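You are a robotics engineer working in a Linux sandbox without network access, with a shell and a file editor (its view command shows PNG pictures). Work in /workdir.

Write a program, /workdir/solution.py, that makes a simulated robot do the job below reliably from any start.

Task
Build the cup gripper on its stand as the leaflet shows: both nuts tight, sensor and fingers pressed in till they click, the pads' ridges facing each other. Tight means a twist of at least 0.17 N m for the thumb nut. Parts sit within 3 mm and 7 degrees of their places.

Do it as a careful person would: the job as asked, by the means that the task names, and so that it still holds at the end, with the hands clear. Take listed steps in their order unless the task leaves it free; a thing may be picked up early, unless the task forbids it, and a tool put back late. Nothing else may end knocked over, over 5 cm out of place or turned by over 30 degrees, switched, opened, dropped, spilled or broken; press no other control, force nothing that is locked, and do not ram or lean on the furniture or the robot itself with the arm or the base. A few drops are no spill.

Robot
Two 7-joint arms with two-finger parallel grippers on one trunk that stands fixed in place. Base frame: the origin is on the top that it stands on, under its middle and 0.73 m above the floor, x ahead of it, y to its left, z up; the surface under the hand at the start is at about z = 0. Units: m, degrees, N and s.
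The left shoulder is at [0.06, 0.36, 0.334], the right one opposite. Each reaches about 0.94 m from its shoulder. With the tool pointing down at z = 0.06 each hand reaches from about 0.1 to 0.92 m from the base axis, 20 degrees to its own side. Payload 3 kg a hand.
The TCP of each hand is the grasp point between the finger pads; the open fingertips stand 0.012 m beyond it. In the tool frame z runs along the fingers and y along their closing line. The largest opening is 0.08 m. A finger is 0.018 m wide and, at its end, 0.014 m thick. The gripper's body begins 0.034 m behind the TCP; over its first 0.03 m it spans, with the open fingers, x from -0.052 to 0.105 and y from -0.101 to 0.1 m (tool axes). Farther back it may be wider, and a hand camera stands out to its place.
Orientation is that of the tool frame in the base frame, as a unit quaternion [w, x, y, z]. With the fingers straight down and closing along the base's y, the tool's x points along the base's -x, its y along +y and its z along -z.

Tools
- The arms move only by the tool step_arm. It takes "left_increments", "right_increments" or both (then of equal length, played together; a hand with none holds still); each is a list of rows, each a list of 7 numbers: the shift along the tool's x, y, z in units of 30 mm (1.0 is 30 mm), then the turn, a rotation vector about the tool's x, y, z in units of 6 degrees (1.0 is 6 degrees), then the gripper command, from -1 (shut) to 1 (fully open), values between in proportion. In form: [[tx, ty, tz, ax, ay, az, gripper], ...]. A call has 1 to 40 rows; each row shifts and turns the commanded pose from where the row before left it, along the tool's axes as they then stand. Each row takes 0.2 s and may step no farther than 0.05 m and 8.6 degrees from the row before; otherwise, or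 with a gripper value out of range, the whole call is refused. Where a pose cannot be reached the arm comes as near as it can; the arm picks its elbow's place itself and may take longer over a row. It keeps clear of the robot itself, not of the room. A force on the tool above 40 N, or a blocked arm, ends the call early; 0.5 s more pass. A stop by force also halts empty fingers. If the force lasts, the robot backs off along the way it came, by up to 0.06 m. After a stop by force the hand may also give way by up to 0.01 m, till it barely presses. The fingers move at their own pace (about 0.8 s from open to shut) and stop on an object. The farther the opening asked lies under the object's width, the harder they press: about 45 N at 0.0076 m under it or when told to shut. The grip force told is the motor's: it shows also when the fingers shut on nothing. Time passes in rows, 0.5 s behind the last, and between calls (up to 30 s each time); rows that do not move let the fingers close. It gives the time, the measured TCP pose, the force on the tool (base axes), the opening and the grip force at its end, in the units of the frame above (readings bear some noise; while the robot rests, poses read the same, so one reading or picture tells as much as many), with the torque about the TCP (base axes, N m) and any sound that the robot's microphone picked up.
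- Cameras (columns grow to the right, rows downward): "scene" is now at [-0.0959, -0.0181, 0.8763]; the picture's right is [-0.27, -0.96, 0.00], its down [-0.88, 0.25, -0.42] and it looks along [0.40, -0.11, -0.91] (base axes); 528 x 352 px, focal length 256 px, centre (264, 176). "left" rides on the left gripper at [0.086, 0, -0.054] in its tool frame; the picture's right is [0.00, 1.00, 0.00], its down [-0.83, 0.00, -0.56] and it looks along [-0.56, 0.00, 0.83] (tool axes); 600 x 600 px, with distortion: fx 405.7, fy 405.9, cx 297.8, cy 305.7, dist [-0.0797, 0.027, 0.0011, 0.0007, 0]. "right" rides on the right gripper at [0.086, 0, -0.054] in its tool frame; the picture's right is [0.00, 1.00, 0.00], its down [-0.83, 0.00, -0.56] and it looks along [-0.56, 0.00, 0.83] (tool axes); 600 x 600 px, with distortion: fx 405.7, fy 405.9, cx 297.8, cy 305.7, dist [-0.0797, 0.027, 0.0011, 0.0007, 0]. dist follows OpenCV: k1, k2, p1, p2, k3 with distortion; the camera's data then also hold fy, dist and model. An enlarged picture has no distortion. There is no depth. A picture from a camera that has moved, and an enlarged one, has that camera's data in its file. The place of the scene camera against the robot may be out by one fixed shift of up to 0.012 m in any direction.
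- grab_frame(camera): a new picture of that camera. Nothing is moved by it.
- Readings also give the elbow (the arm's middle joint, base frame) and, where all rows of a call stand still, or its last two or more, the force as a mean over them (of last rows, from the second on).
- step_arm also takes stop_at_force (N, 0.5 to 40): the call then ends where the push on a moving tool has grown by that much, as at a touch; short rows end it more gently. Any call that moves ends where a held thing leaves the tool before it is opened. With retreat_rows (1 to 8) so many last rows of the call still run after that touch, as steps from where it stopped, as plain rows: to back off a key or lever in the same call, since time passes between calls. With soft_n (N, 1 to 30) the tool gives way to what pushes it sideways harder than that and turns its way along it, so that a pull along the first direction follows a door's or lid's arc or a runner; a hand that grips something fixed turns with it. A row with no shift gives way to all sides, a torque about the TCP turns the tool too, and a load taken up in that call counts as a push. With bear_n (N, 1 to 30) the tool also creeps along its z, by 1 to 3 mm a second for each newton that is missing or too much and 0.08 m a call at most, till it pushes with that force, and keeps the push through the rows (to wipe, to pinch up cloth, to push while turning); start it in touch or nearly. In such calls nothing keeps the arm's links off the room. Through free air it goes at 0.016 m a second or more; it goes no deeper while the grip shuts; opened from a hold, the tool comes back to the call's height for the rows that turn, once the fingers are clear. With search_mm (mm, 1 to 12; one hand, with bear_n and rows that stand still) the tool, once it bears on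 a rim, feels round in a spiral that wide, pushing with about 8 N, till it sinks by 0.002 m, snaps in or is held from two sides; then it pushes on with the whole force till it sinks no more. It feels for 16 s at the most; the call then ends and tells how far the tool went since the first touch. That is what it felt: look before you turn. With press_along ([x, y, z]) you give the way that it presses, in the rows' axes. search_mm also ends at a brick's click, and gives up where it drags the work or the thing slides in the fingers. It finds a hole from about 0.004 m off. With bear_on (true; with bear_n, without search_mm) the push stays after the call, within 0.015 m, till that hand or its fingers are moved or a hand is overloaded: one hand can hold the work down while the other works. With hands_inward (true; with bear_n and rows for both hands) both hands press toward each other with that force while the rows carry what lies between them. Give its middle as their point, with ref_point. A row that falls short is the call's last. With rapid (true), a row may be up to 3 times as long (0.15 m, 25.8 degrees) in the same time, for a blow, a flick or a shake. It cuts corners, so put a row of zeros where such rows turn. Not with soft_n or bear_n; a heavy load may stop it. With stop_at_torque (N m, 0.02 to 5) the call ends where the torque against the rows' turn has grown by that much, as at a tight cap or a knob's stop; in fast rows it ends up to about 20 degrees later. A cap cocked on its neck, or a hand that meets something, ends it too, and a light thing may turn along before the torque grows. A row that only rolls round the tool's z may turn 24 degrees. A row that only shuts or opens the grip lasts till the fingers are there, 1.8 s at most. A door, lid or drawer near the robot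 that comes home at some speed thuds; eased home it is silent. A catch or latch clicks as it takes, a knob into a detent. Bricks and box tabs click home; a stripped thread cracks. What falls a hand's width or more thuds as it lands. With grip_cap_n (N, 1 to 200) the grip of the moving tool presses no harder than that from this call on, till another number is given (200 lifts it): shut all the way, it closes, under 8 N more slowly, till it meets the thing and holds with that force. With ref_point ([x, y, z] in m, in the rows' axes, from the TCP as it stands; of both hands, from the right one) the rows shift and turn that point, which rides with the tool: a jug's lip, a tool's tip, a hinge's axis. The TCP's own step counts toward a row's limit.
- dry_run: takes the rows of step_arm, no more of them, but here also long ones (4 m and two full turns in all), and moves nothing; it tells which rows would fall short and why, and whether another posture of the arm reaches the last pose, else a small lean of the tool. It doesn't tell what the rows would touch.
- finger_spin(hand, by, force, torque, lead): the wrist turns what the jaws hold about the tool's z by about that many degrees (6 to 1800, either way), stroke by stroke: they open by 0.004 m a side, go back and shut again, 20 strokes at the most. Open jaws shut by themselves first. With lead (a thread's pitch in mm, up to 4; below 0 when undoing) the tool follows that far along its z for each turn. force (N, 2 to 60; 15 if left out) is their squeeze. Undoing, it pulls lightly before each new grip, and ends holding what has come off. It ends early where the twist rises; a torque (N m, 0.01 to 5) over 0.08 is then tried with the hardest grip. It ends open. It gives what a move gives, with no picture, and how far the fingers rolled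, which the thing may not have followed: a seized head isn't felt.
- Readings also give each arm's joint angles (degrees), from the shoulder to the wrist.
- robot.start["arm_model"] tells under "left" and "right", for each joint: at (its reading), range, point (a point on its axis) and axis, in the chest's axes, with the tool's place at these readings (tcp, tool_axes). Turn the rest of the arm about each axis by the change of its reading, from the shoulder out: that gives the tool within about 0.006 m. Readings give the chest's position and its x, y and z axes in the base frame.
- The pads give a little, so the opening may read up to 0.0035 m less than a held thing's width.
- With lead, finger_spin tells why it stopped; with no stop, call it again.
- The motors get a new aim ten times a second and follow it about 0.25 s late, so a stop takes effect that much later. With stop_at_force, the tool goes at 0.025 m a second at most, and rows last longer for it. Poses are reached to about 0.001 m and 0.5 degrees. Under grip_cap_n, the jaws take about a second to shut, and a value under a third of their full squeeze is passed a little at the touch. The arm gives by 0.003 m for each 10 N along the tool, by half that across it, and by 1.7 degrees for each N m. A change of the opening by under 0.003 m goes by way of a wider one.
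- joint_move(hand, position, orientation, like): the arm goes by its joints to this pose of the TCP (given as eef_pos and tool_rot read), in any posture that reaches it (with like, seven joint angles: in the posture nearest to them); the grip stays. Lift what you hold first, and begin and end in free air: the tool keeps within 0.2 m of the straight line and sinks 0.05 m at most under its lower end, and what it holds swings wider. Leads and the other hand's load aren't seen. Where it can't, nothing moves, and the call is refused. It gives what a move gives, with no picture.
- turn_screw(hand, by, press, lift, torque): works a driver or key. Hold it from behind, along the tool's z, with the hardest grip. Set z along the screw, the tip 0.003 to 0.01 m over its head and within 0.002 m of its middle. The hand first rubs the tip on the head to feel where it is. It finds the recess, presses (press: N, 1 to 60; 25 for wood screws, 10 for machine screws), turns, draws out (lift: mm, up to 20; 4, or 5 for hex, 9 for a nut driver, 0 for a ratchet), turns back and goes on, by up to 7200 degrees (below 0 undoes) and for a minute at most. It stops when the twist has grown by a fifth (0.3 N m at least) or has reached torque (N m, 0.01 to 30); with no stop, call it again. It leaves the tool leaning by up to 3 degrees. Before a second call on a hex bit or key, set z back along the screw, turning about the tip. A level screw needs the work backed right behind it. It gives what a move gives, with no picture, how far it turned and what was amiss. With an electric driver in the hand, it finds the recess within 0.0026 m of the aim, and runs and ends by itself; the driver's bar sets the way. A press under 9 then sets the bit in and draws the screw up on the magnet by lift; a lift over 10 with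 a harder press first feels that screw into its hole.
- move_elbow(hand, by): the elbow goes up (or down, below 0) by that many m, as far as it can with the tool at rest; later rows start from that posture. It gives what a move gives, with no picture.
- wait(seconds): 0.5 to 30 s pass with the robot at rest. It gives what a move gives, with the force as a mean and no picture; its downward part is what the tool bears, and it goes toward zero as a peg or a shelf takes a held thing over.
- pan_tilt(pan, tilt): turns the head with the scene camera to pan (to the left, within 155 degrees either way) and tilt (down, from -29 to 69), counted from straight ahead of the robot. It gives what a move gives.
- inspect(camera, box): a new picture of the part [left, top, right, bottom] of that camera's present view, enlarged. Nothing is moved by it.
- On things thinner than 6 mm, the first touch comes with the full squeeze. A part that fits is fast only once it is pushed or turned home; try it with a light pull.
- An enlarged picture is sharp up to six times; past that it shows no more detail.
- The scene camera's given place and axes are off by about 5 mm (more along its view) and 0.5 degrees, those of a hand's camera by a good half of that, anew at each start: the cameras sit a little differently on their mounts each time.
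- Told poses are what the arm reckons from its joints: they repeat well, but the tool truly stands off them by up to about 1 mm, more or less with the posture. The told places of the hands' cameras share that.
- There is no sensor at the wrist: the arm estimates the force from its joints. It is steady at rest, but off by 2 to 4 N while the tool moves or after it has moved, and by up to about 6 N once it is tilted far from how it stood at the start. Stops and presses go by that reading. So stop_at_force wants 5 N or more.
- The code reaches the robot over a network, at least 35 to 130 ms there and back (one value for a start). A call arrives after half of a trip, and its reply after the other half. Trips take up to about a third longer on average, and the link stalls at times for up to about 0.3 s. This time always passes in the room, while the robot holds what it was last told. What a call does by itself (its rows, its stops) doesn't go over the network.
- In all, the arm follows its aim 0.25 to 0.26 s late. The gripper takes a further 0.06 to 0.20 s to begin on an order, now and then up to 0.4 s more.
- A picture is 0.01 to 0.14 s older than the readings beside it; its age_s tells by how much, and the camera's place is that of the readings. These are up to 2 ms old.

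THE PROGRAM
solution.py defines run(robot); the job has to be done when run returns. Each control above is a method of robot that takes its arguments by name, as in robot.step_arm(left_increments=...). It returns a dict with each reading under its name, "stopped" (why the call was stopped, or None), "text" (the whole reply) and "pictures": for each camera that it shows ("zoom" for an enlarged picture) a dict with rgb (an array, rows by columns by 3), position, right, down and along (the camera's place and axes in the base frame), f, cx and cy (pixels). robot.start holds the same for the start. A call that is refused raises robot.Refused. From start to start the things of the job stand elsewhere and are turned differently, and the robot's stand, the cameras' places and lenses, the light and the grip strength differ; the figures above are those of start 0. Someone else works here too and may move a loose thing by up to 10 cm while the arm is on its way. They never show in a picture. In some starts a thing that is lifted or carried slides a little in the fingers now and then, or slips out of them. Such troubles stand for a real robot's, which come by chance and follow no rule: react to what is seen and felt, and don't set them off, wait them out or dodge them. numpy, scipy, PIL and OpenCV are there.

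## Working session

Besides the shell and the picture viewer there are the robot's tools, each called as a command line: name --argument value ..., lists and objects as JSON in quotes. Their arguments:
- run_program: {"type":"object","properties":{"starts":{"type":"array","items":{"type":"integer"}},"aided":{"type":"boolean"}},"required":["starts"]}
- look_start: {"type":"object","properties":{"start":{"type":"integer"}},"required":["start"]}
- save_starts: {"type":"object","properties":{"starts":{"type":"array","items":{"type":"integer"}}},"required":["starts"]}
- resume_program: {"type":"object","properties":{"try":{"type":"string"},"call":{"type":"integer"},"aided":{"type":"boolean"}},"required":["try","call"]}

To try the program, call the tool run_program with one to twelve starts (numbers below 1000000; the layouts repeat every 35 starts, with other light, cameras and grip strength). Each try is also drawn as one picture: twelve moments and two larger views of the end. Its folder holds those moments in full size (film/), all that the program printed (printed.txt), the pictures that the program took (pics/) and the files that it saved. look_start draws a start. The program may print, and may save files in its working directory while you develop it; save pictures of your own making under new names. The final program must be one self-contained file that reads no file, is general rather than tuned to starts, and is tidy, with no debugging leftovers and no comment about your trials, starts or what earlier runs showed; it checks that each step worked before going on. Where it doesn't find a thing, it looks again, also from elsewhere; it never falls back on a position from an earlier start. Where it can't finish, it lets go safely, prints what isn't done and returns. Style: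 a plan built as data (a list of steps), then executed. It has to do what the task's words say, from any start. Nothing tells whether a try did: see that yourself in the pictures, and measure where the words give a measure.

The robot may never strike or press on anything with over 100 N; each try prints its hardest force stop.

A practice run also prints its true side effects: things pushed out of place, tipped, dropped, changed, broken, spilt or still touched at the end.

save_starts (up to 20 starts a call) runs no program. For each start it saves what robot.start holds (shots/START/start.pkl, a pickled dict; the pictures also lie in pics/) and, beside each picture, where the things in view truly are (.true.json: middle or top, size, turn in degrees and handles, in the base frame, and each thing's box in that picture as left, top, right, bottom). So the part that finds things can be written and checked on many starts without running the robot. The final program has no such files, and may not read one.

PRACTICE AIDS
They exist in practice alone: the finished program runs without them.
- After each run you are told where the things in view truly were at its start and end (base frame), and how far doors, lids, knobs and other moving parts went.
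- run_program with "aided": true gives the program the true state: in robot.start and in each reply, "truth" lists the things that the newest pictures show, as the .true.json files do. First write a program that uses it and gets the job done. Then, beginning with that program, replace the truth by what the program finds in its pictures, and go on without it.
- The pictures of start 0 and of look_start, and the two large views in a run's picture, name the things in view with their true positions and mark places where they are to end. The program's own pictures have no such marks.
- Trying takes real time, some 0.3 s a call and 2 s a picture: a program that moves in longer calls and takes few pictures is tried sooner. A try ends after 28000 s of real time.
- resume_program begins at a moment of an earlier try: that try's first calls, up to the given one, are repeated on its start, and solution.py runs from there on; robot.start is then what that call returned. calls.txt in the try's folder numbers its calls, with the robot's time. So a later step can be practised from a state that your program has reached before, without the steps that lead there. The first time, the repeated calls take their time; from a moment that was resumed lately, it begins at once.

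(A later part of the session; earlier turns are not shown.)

View /workdir/v/a.png

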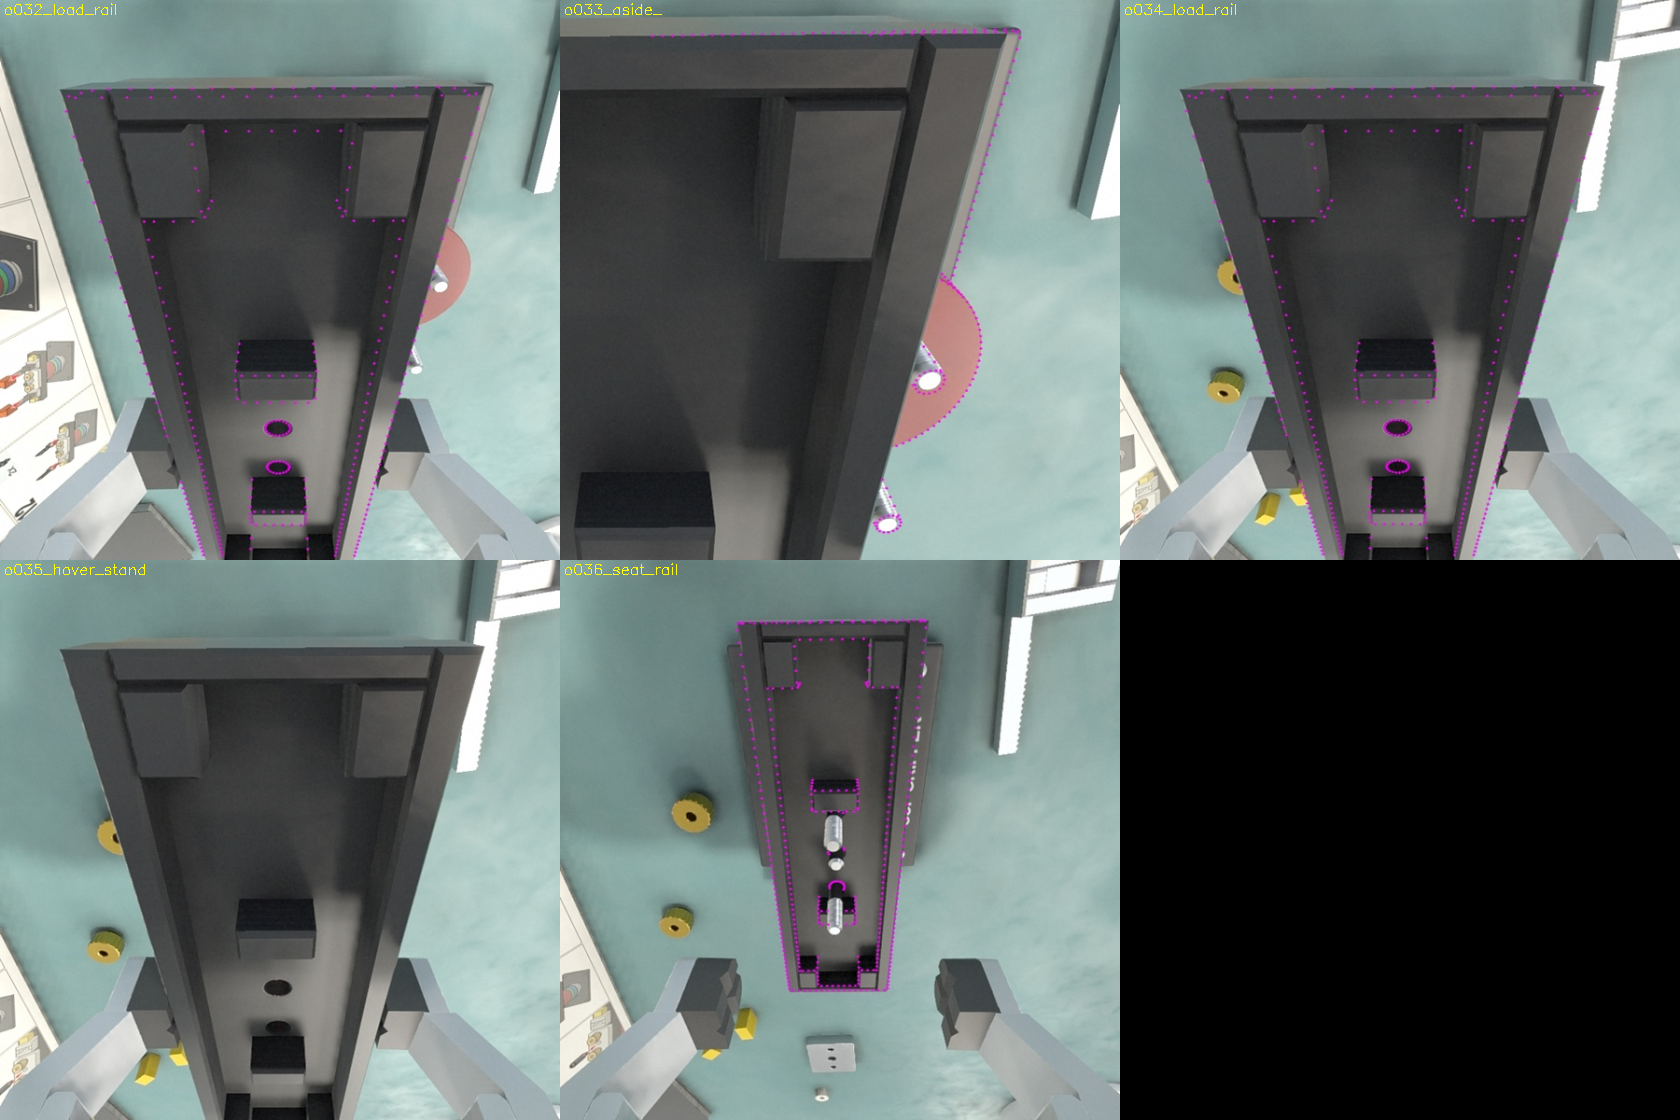

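```bash
cd /workdir && cat build.sh && wc -l src/* && cat src/00_head.py src/10_geometry.py src/20_parts.py
```

```text
#!/bin/bash
# build.sh            : final solution.py (lines ending in "# dev" dropped)
# build.sh lib.py     : same, for import
# build.sh dev [file] : solution.py with dev lines, devhook.py and an optional extra file
python3 - "$@" <<'PY'
import sys,glob
a=sys.argv[1:]; dev=a[:1]==['dev']
t='\n\n'.join(open(f).read().rstrip('\n')+'\n' for f in sorted(glob.glob('/workdir/src/[0-9][0-9]_*.py')))
if dev: t+='\n'+''.join(open('/workdir/'+f).read() for f in ['devhook.py']+a[1:])
else: t=''.join(l for l in t.splitlines(True) if not l.rstrip().endswith('# dev'))
open('/workdir/'+(a[0] if a and not dev else 'solution.py'),'w').write(t)
PY
   15 src/00_head.py
  256 src/10_geometry.py
   61 src/20_parts.py
  143 src/30_vision.py
  202 src/35_detect.py
  241 src/40_arm.py
   39 src/50_room.py
   57 src/55_table.py
  198 src/60_planning.py
  138 src/70_survey.py
  306 src/75_builder.py
   51 src/80_plan.py
   44 src/kin0.py
 1751 total
"""Builds the cup gripper on its stand.

Lengths are in millimetres and angles in degrees, except in the calls to the robot.
"""
import contextlib
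import functools
import itertools
from dataclasses import dataclass, field

import cv2
import numpy as np
from numpy.linalg import inv, norm
from scipy.optimize import least_squares
from scipy.spatial import cKDTree
from scipy.spatial.transform import Rotation
# ---------------------------------------------------------------- geometry

def rotation(vector):
    """Rotation matrix of a rotation vector in degrees."""
    return cv2.Rodrigues(np.radians(np.asarray(vector, float)))[0]


def rotation_vector(matrix):
    return Rotation.from_matrix(matrix).as_rotvec(degrees=True)


def frame(position=(0, 0, 0), axes=np.eye(3)):
    result = np.eye(4)
    result[:3, :3], result[:3, 3] = axes, position
    return result


def level(x=0.0, y=0.0, z=0.0, yaw=0.0):
    """An upright frame."""
    return frame((x, y, z), rotation((0, 0, yaw)))


def twist(values):
    """A frame from a shift and a rotation vector."""
    return frame(values[:3], rotation(values[3:]))


def offset(a, b):
    """The twist that leads from frame a to frame b, in a's axes."""
    step = inv(a) @ b
    return np.r_[step[:3, 3], rotation_vector(step[:3, :3])]


def apply(pose, points):
    return np.asarray(points, float) @ pose[:3, :3].T + pose[:3, 3]


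def yaw_of(pose):
    return np.degrees(np.arctan2(pose[1, 0], pose[0, 0]))


def wrap(angle, period=360.0):
    return (angle + period / 2) % period - period / 2


def unit(vectors):
    return vectors / np.maximum(norm(vectors, axis=-1, keepdims=True), 1e-9)


def lifted(pose, height):
    return level(z=height) @ pose


def gap(a, b):
    """Level distance between the origins of two frames."""
    return norm(a[:2, 3] - b[:2, 3])


def near(a, b, distance, angle):
    way = offset(a, b)
    return norm(way[:3]) < distance and norm(way[3:]) < angle


def upright(pose):
    """The pose, set level on the table."""
    return level(*pose[:2, 3], 0, yaw_of(pose))


def rectangle(x0, x1, y0, y1):
    return np.array([(x0, y0), (x1, y0), (x1, y1), (x0, y1)], float)


def circle(radius, x=0.0, y=0.0, corners=32):
    angles = np.linspace(0, 2 * np.pi, corners, endpoint=False)
    return np.c_[x + radius * np.cos(angles), y + radius * np.sin(angles)]


def at_height(points, z):
    return np.c_[points, np.full(len(points), z)]


def walk(outline, spacing):
    """Points along a closed counter-clockwise outline, with their outward normals."""
    points, normals = [], []
    for a, b in zip(outline, np.roll(outline, -1, axis=0)):
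        count = max(1, round(norm(b - a) / spacing))
        points.append(a + np.outer((np.arange(count) + 0.5) / count, b - a))
        normals.append(np.tile(unit(np.array([b[1] - a[1], a[0] - b[0]])), (count, 1)))
    return np.vstack(points), np.vstack(normals)


class Prism:
    """An upright convex solid whose top edge may be bevelled."""

    def __init__(self, outline, bottom, top, bevel=0.0):
        self.outline, self.bottom, self.top, self.bevel = np.array(outline, float), bottom, top, bevel
        points, normals = walk(self.outline, np.inf)
        sides = np.c_[at_height(normals, 0), np.sum(points * normals, axis=1)]
        planes = [sides, [(0, 0, 1, top), (0, 0, -1, -bottom)]]
        if bevel:
            planes.append((sides + (0, 0, 1, top - bevel)) / np.sqrt(2))
        self.planes = np.vstack(planes)
        self.corners = np.vstack([at_height(self.outline, bottom), at_height(self.outline, top)])

    def distance(self, points):
        """How far at least the points lie outside; below zero inside."""
        return np.max(self.planes[:, :3] @ points.T - self.planes[:, 3:], axis=0)

    def hides(self, points, eye):
        """Which of the lines from the points to the eye pass through this solid."""
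        outside = self.planes[:, :3] @ points.T - self.planes[:, 3:]
        rate = (self.planes[:, :3] @ eye - self.planes[:, 3])[:, None] - outside + 1e-9
        crossing, leaving = -outside / rate, rate > 0
        return np.where(leaving, 0, crossing).max(axis=0) < np.where(leaving, crossing, 1).min(axis=0)

    def rims(self, spacing):
        """Rows of point, tangent and the normals of the two faces that meet there."""
        points, normals = walk(self.outline, spacing)
        side, up = at_height(normals, 0), np.tile((0, 0, 1.0), (len(points), 1))
        along = np.cross(up, side)
        rows = [np.c_[at_height(points, self.bottom), along, side, -up],
                np.c_[at_height(points - self.bevel * normals, self.top), along, side, up]]
        if self.bevel:
            rows.append(np.c_[at_height(points, self.top - self.bevel), along, side, unit(side + up)])
        return rows

    def heights(self, spacing):
        count = max(1, round((self.top - self.bevel - self.bottom) / spacing))
        return self.bottom + (np.arange(count) + 0.5) / count * (self.top - self.bevel - self.bottom)

    def edges(self, spacing):
        rows = self.rims(spacing)
        normals = self.planes[:len(self.outline), :3]
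        for corner, after, before in zip(self.outline, normals, np.roll(normals, 1, axis=0)):
            if after @ before < 0.6:
                rows.append([(*corner, z, 0, 0, 1, *after, *before) for z in self.heights(spacing)])
        return np.vstack(rows)

    def limbs(self, eye, spacing):
        """Edges that depend on the point of view."""
        return np.zeros((0, 12))


class Cylinder(Prism):
    def __init__(self, radius, bottom, top, bevel=0.0, x=0.0, y=0.0):
        super().__init__(circle(radius, x, y, 48 if radius > 20 else 32 if radius > 6 else 16), bottom, top, bevel)
        self.radius, self.centre = radius, np.array([x, y])

    def limbs(self, eye, spacing):
        towards = eye[:2] - self.centre
        if norm(towards) < 2 * self.radius:
            return np.zeros((0, 12))
        rows = []
        for side in (-1, 1):
            angle = np.arctan2(towards[1], towards[0]) + side * np.arccos(self.radius / norm(towards))
            out = np.array([np.cos(angle), np.sin(angle), 0])
            rows += [(*(self.centre + self.radius * out[:2]), z, 0, 0, 1, *out, *out) for z in self.heights(spacing)]
        return np.array(rows)


def box(half_x, half_y, bottom, top, bevel=0.0, x=0.0, y=0.0):
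    return Prism(rectangle(x - half_x, x + half_x, y - half_y, y + half_y), bottom, top, bevel)


class Body:
    """Solids that belong together."""

    def __init__(self, solids):
        self.solids = solids
        self.corners = np.vstack([solid.corners for solid in solids])
        self.low, self.high = self.corners.min(axis=0), self.corners.max(axis=0)
        self.middle = (self.low + self.high) / 2
        self.radius = norm(self.corners - self.middle, axis=1).max()

    def distance(self, points):
        return np.min([solid.distance(points) for solid in self.solids], axis=0)

    def holds(self, points):
        return self.distance(points) < 0

    def hides(self, points, eye):
        aside = self.middle - eye
        result = aside @ aside - np.maximum(unit(points - eye) @ aside, 0) ** 2 < self.radius ** 2
        if result.any():
            result[result] = np.any([solid.hides(points[result], eye) for solid in self.solids], axis=0)
        return result


def hidden(points, eye, screens):
    """Which points lie behind any of the (body, pose) pairs."""
    result = np.zeros(len(points), bool)
    for body, pose in screens:
        back = inv(pose)
        result |= body.hides(apply(back, points), apply(back, eye))
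    return result


class Shape(Body):
    """A body that is known by its edges. The holes in its tops are given as (outline, height)."""

    def __init__(self, solids, holes=(), spacing=2.0):
        super().__init__(solids)
        self.holes, self.spacing = holes, spacing
        rows = np.vstack([solid.edges(spacing) for solid in solids])
        point, first, second = rows[:, :3], rows[:, 6:9], rows[:, 9:]
        filled = sum(self.holds(point + 0.1 * way).astype(int)
                     for way in (first + second, first - 1.3 * second, second - 1.3 * first))
        rows = [rows[filled % 2 == 0]]
        for outline, z in holes:
            points, normals = walk(outline, spacing)
            up = np.tile((0, 0, 1.0), (len(points), 1))
            way_out = up * (1 + 4 * self.holds(at_height(points, z + 0.2)))[:, None]
            rows.append(np.c_[at_height(points, z), np.cross(up, at_height(normals, 0)), way_out, up])
        self.fixed_edges = np.vstack(rows)
        self.cloud = self.surface(max(spacing, 2.5))

    def edges(self, eye):
        """Points and tangents of the edges that show from the eye."""
        rows = np.vstack([self.fixed_edges] + [solid.limbs(eye, self.spacing) for solid in self.solids])
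        shown = ~self.hides(rows[:, :3] + 0.15 * (rows[:, 6:9] + rows[:, 9:]), eye)
        return rows[shown, :3], rows[shown, 3:6]

    def tops(self, spacing):
        """Points on the faces that look up."""
        xs, ys = (np.arange(self.low[i] + spacing / 2, self.high[i], spacing) for i in (0, 1))
        grid = np.stack(np.meshgrid(xs, ys), axis=-1).reshape(-1, 2)
        found = []
        for solid in self.solids:
            points = at_height(grid, solid.top + 0.1)
            found.append(points[(solid.distance(points - (0, 0, 0.2)) < 0) & ~self.holds(points)])
        found = np.vstack(found)
        for outline, z in self.holes:
            found = found[Prism(outline, z - 1, z + 1).distance(found) > 0]
        return found

    def surface(self, spacing):
        """Points all over the sides and tops, for keeping clear of them."""
        walls = [at_height(np.vstack([solid.outline, walk(solid.outline, spacing)[0]]), z) for solid in self.solids
                 for z in np.linspace(solid.bottom, solid.top, 2 + int((solid.top - solid.bottom) / 8))]
        return np.vstack(walls + [self.tops(2 * spacing)])


class Group:
    """(shape, pose) pairs that are seen as one shape."""

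    def __init__(self, members):
        self.members = members
        self.corners = np.vstack([apply(pose, shape.corners) for shape, pose in members])
        self.middle = (self.corners.min(axis=0) + self.corners.max(axis=0)) / 2

    def edges(self, eye):
        found = [(shape.edges(apply(inv(pose), eye)), pose) for shape, pose in self.members]
        points = np.vstack([apply(pose, points) for (points, _), pose in found])
        tangents = np.vstack([tangents @ pose[:3, :3].T for (_, tangents), pose in found])
        shown = ~hidden(points + 0.8 * unit(eye - points), eye, self.members)
        return points[shown], tangents[shown]
# ------------------------------------------------------------------- parts

EDGE_CONTRAST = 0.06
ROD = 20.0
ROD_TIP = 115.0


def rod_holes(radius, z):
    return [(circle(radius, x, corners=20), z) for x in (-ROD, ROD)]


def rounded(half_x, half_y, radius):
    arc = circle(radius, corners=16)
    return np.vstack([np.roll(arc, -4 * i, axis=0)[:5] + (sx * (half_x - radius), sy * (half_y - radius))
                      for i, (sx, sy) in enumerate(((1, 1), (-1, 1), (-1, -1), (1, -1)))])


def teeth(count, outline, bottom, top):
    return [Prism(outline @ rotation((0, 0, 360 * i / count))[:2, :2], bottom, top) for i in range(count)]


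SHAPES = dict(
    stand=Shape([box(69.7, 54.7, 0, 8, 0.9), Cylinder(24, 8, 20), Cylinder(31, 20, 28, 0.8)]
                + [Cylinder(2.85, 28, ROD_TIP, 1, x) for x in (-ROD, ROD)],
                [(circle(4.15, x, y, 16), 8.8) for x in (-58, 58) for y in (-43, 43)], 3),
    disc=Shape([Cylinder(29, 0.3, 11.7)], rod_holes(3.55, 11.7)),
    ring=Shape([Cylinder(29, 0.3, 9.8)], rod_holes(3.55, 9.8) + [(circle(11.05), 9.8)]),
    motor=Shape([Cylinder(29, 0.3, 29.8), Cylinder(3, 29.8, 48, 1)], rod_holes(3.5, 29.8)),
    rail=Shape([box(82, 26, 0, 8)] + [box(83, 3.3, 8, 19, 0.8, y=y) for y in (-22.7, 22.7)]
               + [box(2, 19.4, 8, 19, 0.8, x) for x in (-81, 81)] + [box(4.2, 8.25, 8, 18.6, x=x) for x in (-28.9, 28.9)]
               + [box(6.3, 4.4, 8, 19, 0.8, x, y) for x in (-72.7, 72.7) for y in (-15, 15)],
               rod_holes(3.5, 8) + [(circle(3.5, corners=20), 8)], 3),
    pinion=Shape([Cylinder(8.1, 0, 10, 0.4)] + teeth(16, rectangle(7.5, 9.1, -0.68, 0.68), 0.4, 9.5),
                 [(circle(3.2, corners=20), 9.2), (circle(4, corners=20), 10)], 1.5),
    slide=Shape([box(12, 19, 0, 22, 0.8), Prism(rectangle(12, 80, -19, -9.3), 0, 10)],
                [(rectangle(-5, 5, -11, 11), 22)]),
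    stop=Shape([box(6, 10, 0, 22)], spacing=1.5),
    cover=Shape([Prism(rounded(32, 26, 3), 0, 10, 0.3)], rod_holes(3.7, 10) + [(circle(5, corners=20), 10)]),
    nut=Shape([Cylinder(7, 0, 5), Cylinder(11.1, 5, 16, 0.4)], [(circle(3.7, corners=20), 16)], 1.5),
    sensor=Shape([Cylinder(4.5, 0, 8.5), Cylinder(7, 8.5, 31, 1)], [(circle(3.5, corners=20), 31.5)], 1.5),
    finger=Shape([box(4, 10, 0, 16), box(7, 14, 16, 30, 0.5), box(4, 11, 30, 72, 1.2)]),
    pad=Shape([box(8.5, 15.5, 0, 34),
               Prism([(8.5, 3), (15, 13), (15, 15.5), (8.5, 15.5)], 0, 34),
               Prism([(8.5, -3), (8.5, -15.5), (15, -15.5), (15, -13)], 0, 34)], spacing=1.5),
    holder=Shape([box(85, 28, 0, 12, 0.5)] + [box(8, 14.5, 12, 24, 0.8, x) for x in (-62, 62)]
                 + [Cylinder(8, 12, 18)], spacing=4),
    leaflet=Shape([Prism([(-96, 0), (96, 0), (0, 265)], -210, 210)], spacing=8),
    notebook=Shape([box(77, 105, 0, 13)], spacing=6),
)


def trunk(left_shoulder, right_shoulder):
    """The robot's mast and the feet and shoulders of its arms. A shoulder is slim on the side that its arm works on."""
    solids = [Prism(circle(60, -18, 0, 12), 0, 120), box(45, 26, 120, 600, x=-15)]
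    for y, radius in ((360, left_shoulder), (-360, right_shoulder)):
        solids += [box(85, 98, 0, 60, x=-15, y=y), Prism(circle(76, 60, y, 12), 0, 190),
                   Prism(circle(radius, 60, y, 12), 190, 420)]
    return Shape(solids, spacing=12)


TRUNK = dict(left=trunk(80, 125), right=trunk(125, 80))
```

```bash
cd /workdir && cat src/30_vision.py src/35_detect.py
```

```text
# ------------------------------------------------------------------ vision

def sample(image, pixels):
    """The image at sub-pixel places; zero outside of it."""
    flat = pixels.reshape(-1, 2).astype(np.float32)
    padded = np.zeros((-(-len(flat) // 1024) * 1024 or 1024, 2), np.float32)
    padded[:len(flat)] = flat
    values = cv2.remap(image, padded.reshape(-1, 1024, 2), None, cv2.INTER_LINEAR)
    return values.reshape(len(padded), -1)[:len(flat)].reshape(pixels.shape[:-1] + image.shape[2:])


class View:
    """An enlarged picture (free of distortion) and the frame of the camera that took it."""

    def __init__(self, picture, pose):
        self.rgb, self.pose = picture["rgb"], pose
        self.f, self.centre = picture["f"], np.array([picture["cx"], picture["cy"]]) - 0.5
        self.size = np.array(self.rgb.shape[1::-1])
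        self.cache = {}

    @property
    def eye(self):
        return self.pose[:3, 3]

    def project(self, points):
        local = (points - self.eye) @ self.pose[:3, :3]
        return self.centre + self.f * local[..., :2] / np.maximum(local[..., 2:], 1.0)

    def on_level(self, pixels, z):
        rays = np.c_[(pixels - self.centre) / self.f, np.ones(len(pixels))] @ self.pose[:3, :3].T
        return self.eye + rays * ((z - self.eye[2]) / np.minimum(rays[:, 2], -0.05))[:, None]

    def inside(self, pixels, margin=3):
        return np.all((pixels >= margin) & (pixels < self.size - 1 - margin), axis=-1)

    def scale(self, point):
        """Pixels to the millimetre at that point."""
        return self.f / max((point - self.eye) @ self.pose[:3, 2], 1.0)

    def tones(self, blur):
        """Logarithmic brightness, redness and blueness."""
        if ("tones", blur) not in self.cache:
            red, green, blue = cv2.split(np.log(cv2.GaussianBlur(self.rgb.astype(np.float32), (0, 0), blur) + 10))
            self.cache["tones", blur] = cv2.merge([(red + green + blue) / 3, red - green, blue - green])
        return self.cache["tones", blur]

    def tensor(self, blur):
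        """Products of the colour gradient, scaled so that a step of one gives about one."""
        if ("tensor", blur) not in self.cache:
            tones = self.tones(blur) * np.float32([1, 2, 1.5]) * (2.5 * np.hypot(blur, 0.9) / 8)
            gx, gy = cv2.Sobel(tones, -1, 1, 0), cv2.Sobel(tones, -1, 0, 1)
            self.cache["tensor", blur] = cv2.merge([np.sum(g, axis=2) for g in (gx * gx, gx * gy, gy * gy)])
        return self.cache["tensor", blur]

    def edge_map(self, blur):
        """Saturated edge strength, with the doubled angle of the edge's normal."""
        if ("edges", blur) not in self.cache:
            xx, xy, yy = cv2.split(self.tensor(blur))
            self.cache["edges", blur] = cv2.merge([xx - yy, 2 * xy]) / (xx + yy + EDGE_CONTRAST ** 2)[..., None]
        return self.cache["edges", blur]

    def outline(self, shape, pose, screens=()):
        """The shape's edges that show here: their points (shape's frame), pixels and normals."""
        points, tangents = shape.edges(apply(inv(pose), self.eye))
        world = apply(pose, points)
        pixels = self.project(world)
        way = unit(self.project(apply(pose, points + 0.1 * tangents)) - pixels)
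        keep = self.inside(pixels) & ~hidden(world, self.eye, screens)
        return points[keep], pixels[keep], np.c_[way[:, 1], -way[:, 0]][keep]

    def support(self, pixels, normals, blur):
        """How well edges at these pixels are borne out, from -1 to 1."""
        doubled = np.stack([normals[:, 0] ** 2 - normals[:, 1] ** 2, 2 * normals[:, 0] * normals[:, 1]], axis=-1)
        return np.sum(sample(self.edge_map(blur), pixels) * doubled, axis=-1)

    def nearest_edges(self, pixels, normals, reach):
        """For each pixel the way along its normal to the best edge within reach, and that edge's weight."""
        steps = np.arange(-np.ceil(reach) - 1, np.ceil(reach) + 1.1, 0.5)
        xx, xy, yy = np.moveaxis(sample(self.tensor(1.2), pixels[:, None] + normals[:, None] * steps[:, None]), 2, 0)
        nx, ny = normals[:, :1], normals[:, 1:]
        across = np.maximum(xx * nx * nx + 2 * xy * nx * ny + yy * ny * ny, 0)
        strength = np.sqrt(across)
        before, here, after = strength[:, :-2], strength[:, 1:-1], strength[:, 2:]
        weight = (across / (xx + yy + EDGE_CONTRAST ** 2))[:, 1:-1] ** 2 * ((here >= before) & (here > after))
        merit = weight * np.sqrt(here) * np.exp(-(steps[1:-1] / reach) ** 2)
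        best = np.arange(len(pixels)), merit.argmax(axis=1)
        bend = np.minimum(before[best] - 2 * here[best] + after[best], -1e-9)
        return steps[1:-1][best[1]] + np.clip(0.25 * (before[best] - after[best]) / bend, -0.5, 0.5), weight[best]


def edge_score(view, shape, pose, screens=(), tolerance=0.4):
    """The share of the shape's edges that the picture shows within the tolerance."""
    _, pixels, normals = view.outline(shape, pose, screens)
    if len(pixels) < 20:
        return 0.0
    reach = max(1.0, tolerance * view.scale(apply(pose, shape.middle)))
    way, weight = view.nearest_edges(pixels, normals, reach)
    return float(np.mean(np.sqrt(weight) * (abs(way) <= reach)))


def search(view, shape, poses, ways, reach, step, screens=(), keep=4):
    """Shifts each pose over a grid along two directions; gives the best (score, pose) pairs."""
    ticks = np.arange(-reach, reach + step / 2, step)
    shifts = np.stack(np.meshgrid(ticks, ticks), axis=-1).reshape(-1, 2) @ np.asarray(ways, float)
    blur = max(1.0, round(0.6 * step * view.scale(apply(poses[0], shape.middle)) * 2) / 2)
    found = []
    for pose in poses:
        points, _, normals = view.outline(shape, pose, screens)
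        if len(points) >= 20:
            some = slice(None, None, 1 + len(points) // 220)
            pixels = view.project(apply(pose, points[some]) + shifts[:, None])
            scores = view.support(pixels, normals[some], blur).mean(axis=1)
            found.append((float(scores.max()), frame(shifts[scores.argmax()]) @ pose))
    return sorted(found, key=lambda pair: -pair[0])[:keep]


def edge_equations(view, shape, pose, screens, reach):
    """Weighted linear equations for small twists of the shape and of the camera."""
    points, pixels, normals = view.outline(shape, pose, screens)
    if len(points) < 10:
        return np.zeros((0, 6)), np.zeros((0, 6)), np.zeros(0)
    reach = max(1.5, reach * view.scale(apply(pose, shape.middle)))
    way, weight = view.nearest_edges(pixels, normals, reach)
    weight = np.sqrt(weight / (1 + (2.5 * way / reach) ** 2)) * 2 / reach
    local = apply(inv(view.pose) @ pose, points)
    slope = np.c_[normals, -np.sum(normals * local[:, :2], axis=1) / local[:, 2]] * view.f / local[:, 2:]
    own = slope @ view.pose[:3, :3].T @ pose[:3, :3]
    of_shape = np.c_[own, np.radians(np.cross(points, own))]
    of_camera = -np.c_[slope, np.radians(np.cross(local, slope))]
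    return of_shape * weight[:, None], of_camera * weight[:, None], way * weight


def fit(views, shape, pose, spread, reaches=(1.5, 1.0, 0.7, 0.5, 0.35, 0.35)):
    """Moves the pose till its edges meet those in the (view, screens) pairs.

    `spread` tells how far each of the six freedoms of the shape's frame may be off."""
    start, stiffness = pose, 1 / np.maximum(spread, 1e-4)
    for reach in reaches:
        parts = [edge_equations(view, shape, pose, screens, reach) for view, screens in views]
        rows = np.vstack([0.3 * part[0] for part in parts] + [np.diag(stiffness)])
        values = np.concatenate([0.3 * part[2] for part in parts] + [stiffness * offset(pose, start)])
        pose = pose @ twist(np.linalg.lstsq(rows, values, rcond=None)[0])
    return pose
# ---------------------------------------------------------- finding things

TABLE = np.array([(-10.0, -610.0), (780.0, 610.0)])
MAT_REDNESS = -0.26
FLAT = np.eye(3)[:2]
BALL = at_height(np.vstack([circle(radius) for radius in (1.2, 0.9, 0.6, 0.3, 0.05)]), 0)


@dataclass(frozen=True)
class Looks:
    """Redness and blueness, brightness against the mat, and the turn after which a thing looks the same."""
    chroma: tuple
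    brightness: tuple = (-9, 9)
    period: float = 180


GREY = (0, 0)
LOOKS = dict(
    stand=Looks(GREY), rail=Looks(GREY, (-9, 0)), holder=Looks((0.23, -0.34)), notebook=Looks(GREY, (-9, 0)),
    disc=Looks((-0.55, 0.5)), ring=Looks((-0.86, -0.5)), motor=Looks((0.85, 0)),
    cover=Looks(GREY, (-0.35, 9)), slide=Looks(GREY, (-0.45, 9), 360), finger=Looks(GREY, (-9, -0.1)),
    pad=Looks((0.68, -0.75), period=360), stop=Looks((0.18, -1.35)), nut=Looks((0.22, -0.9), period=0),
    pinion=Looks(GREY, (0.2, 9), 22.5), sensor=Looks(GREY, (-0.6, 9), 0),
)


@dataclass(eq=False)
class Thing:
    kind: str
    pose: np.ndarray
    score: float = 0.0

    @property
    def shape(self):
        return SHAPES[self.kind]

    @property
    def solid(self):
        return self.shape, self.pose

    @property
    def middle(self):
        return apply(self.pose, self.shape.middle)

    @property
    def corners(self):
        return apply(self.pose, self.shape.corners)

    @property
    def cloud(self):
        return apply(self.pose, self.shape.cloud)

    def seen_from(self, carrier):
        """The thing in the base frame, where its own pose is told in the frame of what carries it."""
        return Thing(self.kind, carrier @ self.pose, self.score)


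def colours(view):
    """The view's tones, with the brightness told against the mat and the colour cast taken out."""
    if "colours" not in view.cache:
        tones = view.tones(1.0)
        mat = tones[(tones[..., 1] < -0.12) & (tones[..., 1] > -0.45) & (abs(tones[..., 2]) < 0.15)]
        usual = np.median(mat, axis=0) if len(mat) > tones.size / 30 else (4.7, MAT_REDNESS, 0)
        view.cache["colours"] = tones - np.float32(usual) + np.float32((0, MAT_REDNESS, 0))
    return view.cache["colours"]


def likeness(view, looks):
    """For each pixel, from 0 to 1, how well it suits these looks. Glare may wash a colour out."""
    if looks not in view.cache:
        brightness, chroma = colours(view)[..., 0], colours(view)[..., 1:]
        own = np.float32(looks.chroma)
        strength = np.clip(chroma @ own / (own @ own + 1e-6), 0.5, 1.15)
        miss = norm(chroma - strength[..., None] * own, axis=2) / (0.13 + 0.06 * norm(own))
        lit = np.minimum(brightness - looks.brightness[0], looks.brightness[1] - brightness)
        view.cache[looks] = np.float32(np.clip(lit / 0.2 + 0.5, 0, 1) / (1 + miss ** 6))
    return view.cache[looks]


def footprint(shape, pose, cell):
    """A filter that answers 1 to the shape's outline seen from above with nothing like it around."""
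    half = int(shape.radius / cell) + 5
    inner = np.zeros((2 * half + 1,) * 2, np.uint8)
    for solid in shape.solids:
        cells = (apply(pose, solid.corners)[:, 1::-1] / cell + half) * 16
        cv2.fillConvexPoly(inner, cv2.convexHull(np.int32(cells)), 1, shift=4)
    near, far = (cv2.dilate(inner, cv2.getStructuringElement(cv2.MORPH_ELLIPSE, (size, size))) for size in (3, 9 if cell < 3 else 7))
    core = cv2.erode(inner, np.ones((2, 2), np.uint8))
    return np.float32(core / core.sum() - 0.9 * (far - near) / (far - near).sum())


def turns(shape, period):
    """Yaws that lie close enough together for a coarse search."""
    return np.linspace(0, period, max(1, round(period * shape.radius / 450)), endpoint=False)


def blobs(view, kind, rest, period, count):
    """Poses at which the picture has the thing's colour in about its outline."""
    shape, frame_of_view = SHAPES[kind], rectangle(0, view.size[0], 0, view.size[1])
    cell = np.clip(shape.radius / 12, 2, 5)
    centred = frame(-apply(rest, shape.middle) * (1, 1, 0)) @ rest
    height = np.median(apply(rest, shape.cloud)[:, 2]) * 1.3
    reach = view.on_level(frame_of_view, height)[:, :2]
    low, high = np.maximum(reach.min(axis=0), TABLE[0]), np.minimum(reach.max(axis=0), TABLE[1])
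    if np.any(high < low + 10 * cell):
        return []
    xs, ys = (np.arange(low[i], high[i], cell) for i in (0, 1))
    pixels = view.project(np.stack(np.broadcast_arrays(xs[:, None], ys, height), axis=-1))
    plan = sample(likeness(view, LOOKS[kind]), pixels)
    if plan.sum() < 10:
        return []
    yaws = turns(shape, period)
    answers = np.array([cv2.filter2D(plan, -1, footprint(shape, level(yaw=yaw) @ centred, cell), borderType=0)
                        for yaw in yaws])
    best, found = answers.max(axis=0), []
    while len(found) < count and best.max() > 0.42:
        i, j = np.unravel_index(best.argmax(), best.shape)
        found.append(level(xs[i], ys[j], 0, yaws[answers[:, i, j].argmax()]) @ centred)
        cv2.circle(best, (int(j), int(i)), int(0.5 * shape.radius / cell) + 3, 0, -1)
    return found


def turned(pose, shape, yaw):
    """The pose, turned about the upright through the shape's middle."""
    pivot = frame(apply(pose, shape.middle))
    return pivot @ level(yaw=yaw) @ inv(pivot) @ pose


def likely_yaws(shape, period):
    """Turns to try from a coarse guess: all round for a small thing, a few degrees for a long one."""
    fine = 80 / shape.radius
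    if shape.radius < 50:
        return np.linspace(0, period, max(4, round(period / fine / 3)), endpoint=False) if period else [0]
    return np.add.outer(np.arange(0, period, 180), np.arange(-5, 6) * fine).ravel()


def pin_down(view, kind, pose, period, screens, reach, yaws=None):
    """The thing where its edges fit best near that pose, with a score from 0 to 1."""
    shape = SHAPES[kind]
    nearby = apply(pose, shape.middle) + (shape.radius + reach) * BALL
    screens = [screen for screen in screens if hidden(nearby, view.eye, [screen]).any()]
    yaws = likely_yaws(shape, period) if yaws is None else yaws
    best = Thing(kind, pose)
    for _, guess in search(view, shape, [turned(pose, shape, yaw) for yaw in yaws], FLAT, reach, 1.4, screens, 1 + (period > 180)):
        guess = fit([(view, screens)], shape, guess, (5, 5, 0.5, 0, 0, 9 if period else 0), (2, 1.4, 1, 0.7, 0.5))
        score = rating(view, kind, guess, screens)
        if score > best.score:
            best = Thing(kind, guess, score)
    return best


def silhouette(view, shape, pose):
    mask = np.zeros(view.rgb.shape[:2], np.uint8)
    for solid in shape.solids:
        pixels = np.clip(view.project(apply(pose, solid.corners)), -5000, 5000)
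        cv2.fillConvexPoly(mask, cv2.convexHull(np.int32(16 * pixels)), 1, shift=4)
    return mask


def showing(view, shape, pose, screens):
    """The share of the shape that lies in the picture with nothing before it."""
    points = apply(pose, shape.cloud[::1 + len(shape.cloud) // 300])
    return np.mean(view.inside(view.project(points)) & ~hidden(points, view.eye, screens))


def rating(view, kind, pose, screens):
    """How well both the edges and the colour bear out a thing at this pose; 0 where too little of it shows."""
    shape, like = SHAPES[kind], likeness(view, LOOKS[kind])
    shown = showing(view, shape, pose, screens)
    if shown < 0.5:
        return 0.0
    away = cv2.distanceTransform(1 - silhouette(view, shape, pose), cv2.DIST_L2, 3) / view.scale(apply(pose, shape.middle))
    within, around = like[away == 0].mean(), like[(away > 2) & (away < 7)].mean()
    on_mat = np.mean(colours(view)[(away > 2) & (away < 30), 1] < MAT_REDNESS / 2)
    return (edge_score(view, shape, pose, screens, 0.5) * min(1.0, within / 0.6) * (1 - around) * min(1.0, on_mat / 0.3)
            * (0.5 + 0.5 * shown))


def is_gone(view, thing, screens):
    """Whether the picture shows the thing's place without the thing's colour on it."""
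    if showing(view, *thing.solid, screens) < 0.8:
        return False
    return likeness(view, LOOKS[thing.kind])[silhouette(view, *thing.solid) > 0].mean() < 0.25


def detect(view, kind, screens, rest=np.eye(4), count=4):
    """Where the view may show things of this kind."""
    period = LOOKS[kind].period
    guesses = [pose for pose in blobs(view, kind, rest, period, count + 4)
               if not hidden(apply(pose, [SHAPES[kind].middle]), view.eye, screens)[0]]
    return [pin_down(view, kind, pose, period, screens, 7 + SHAPES[kind].radius / 15) for pose in guesses[:count]]


def detect_leaflet(view, screens):
    """The leaflet stands like a tent at the far side of the table, and faces the robot."""
    shape, ridge_level = SHAPES["leaflet"], frame(axes=np.roll(np.eye(3), 1, axis=0))
    poses = [level(660, y, 0, yaw) @ ridge_level for y in (-240, 0, 240) for yaw in range(-106, -73, 4)]
    found = []
    for _, pose in search(view, shape, poses, FLAT, 132, 6, screens):
        pose = fit([(view, screens)], shape, pose, (20, 2, 20, 0, 9, 0), (14, 10, 7, 5, 4, 3))
        found.append(Thing("leaflet", pose, edge_score(view, shape, pose, screens, 4)))
    return max(found, key=lambda thing: thing.score, default=Thing("leaflet", np.eye(4)))
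```

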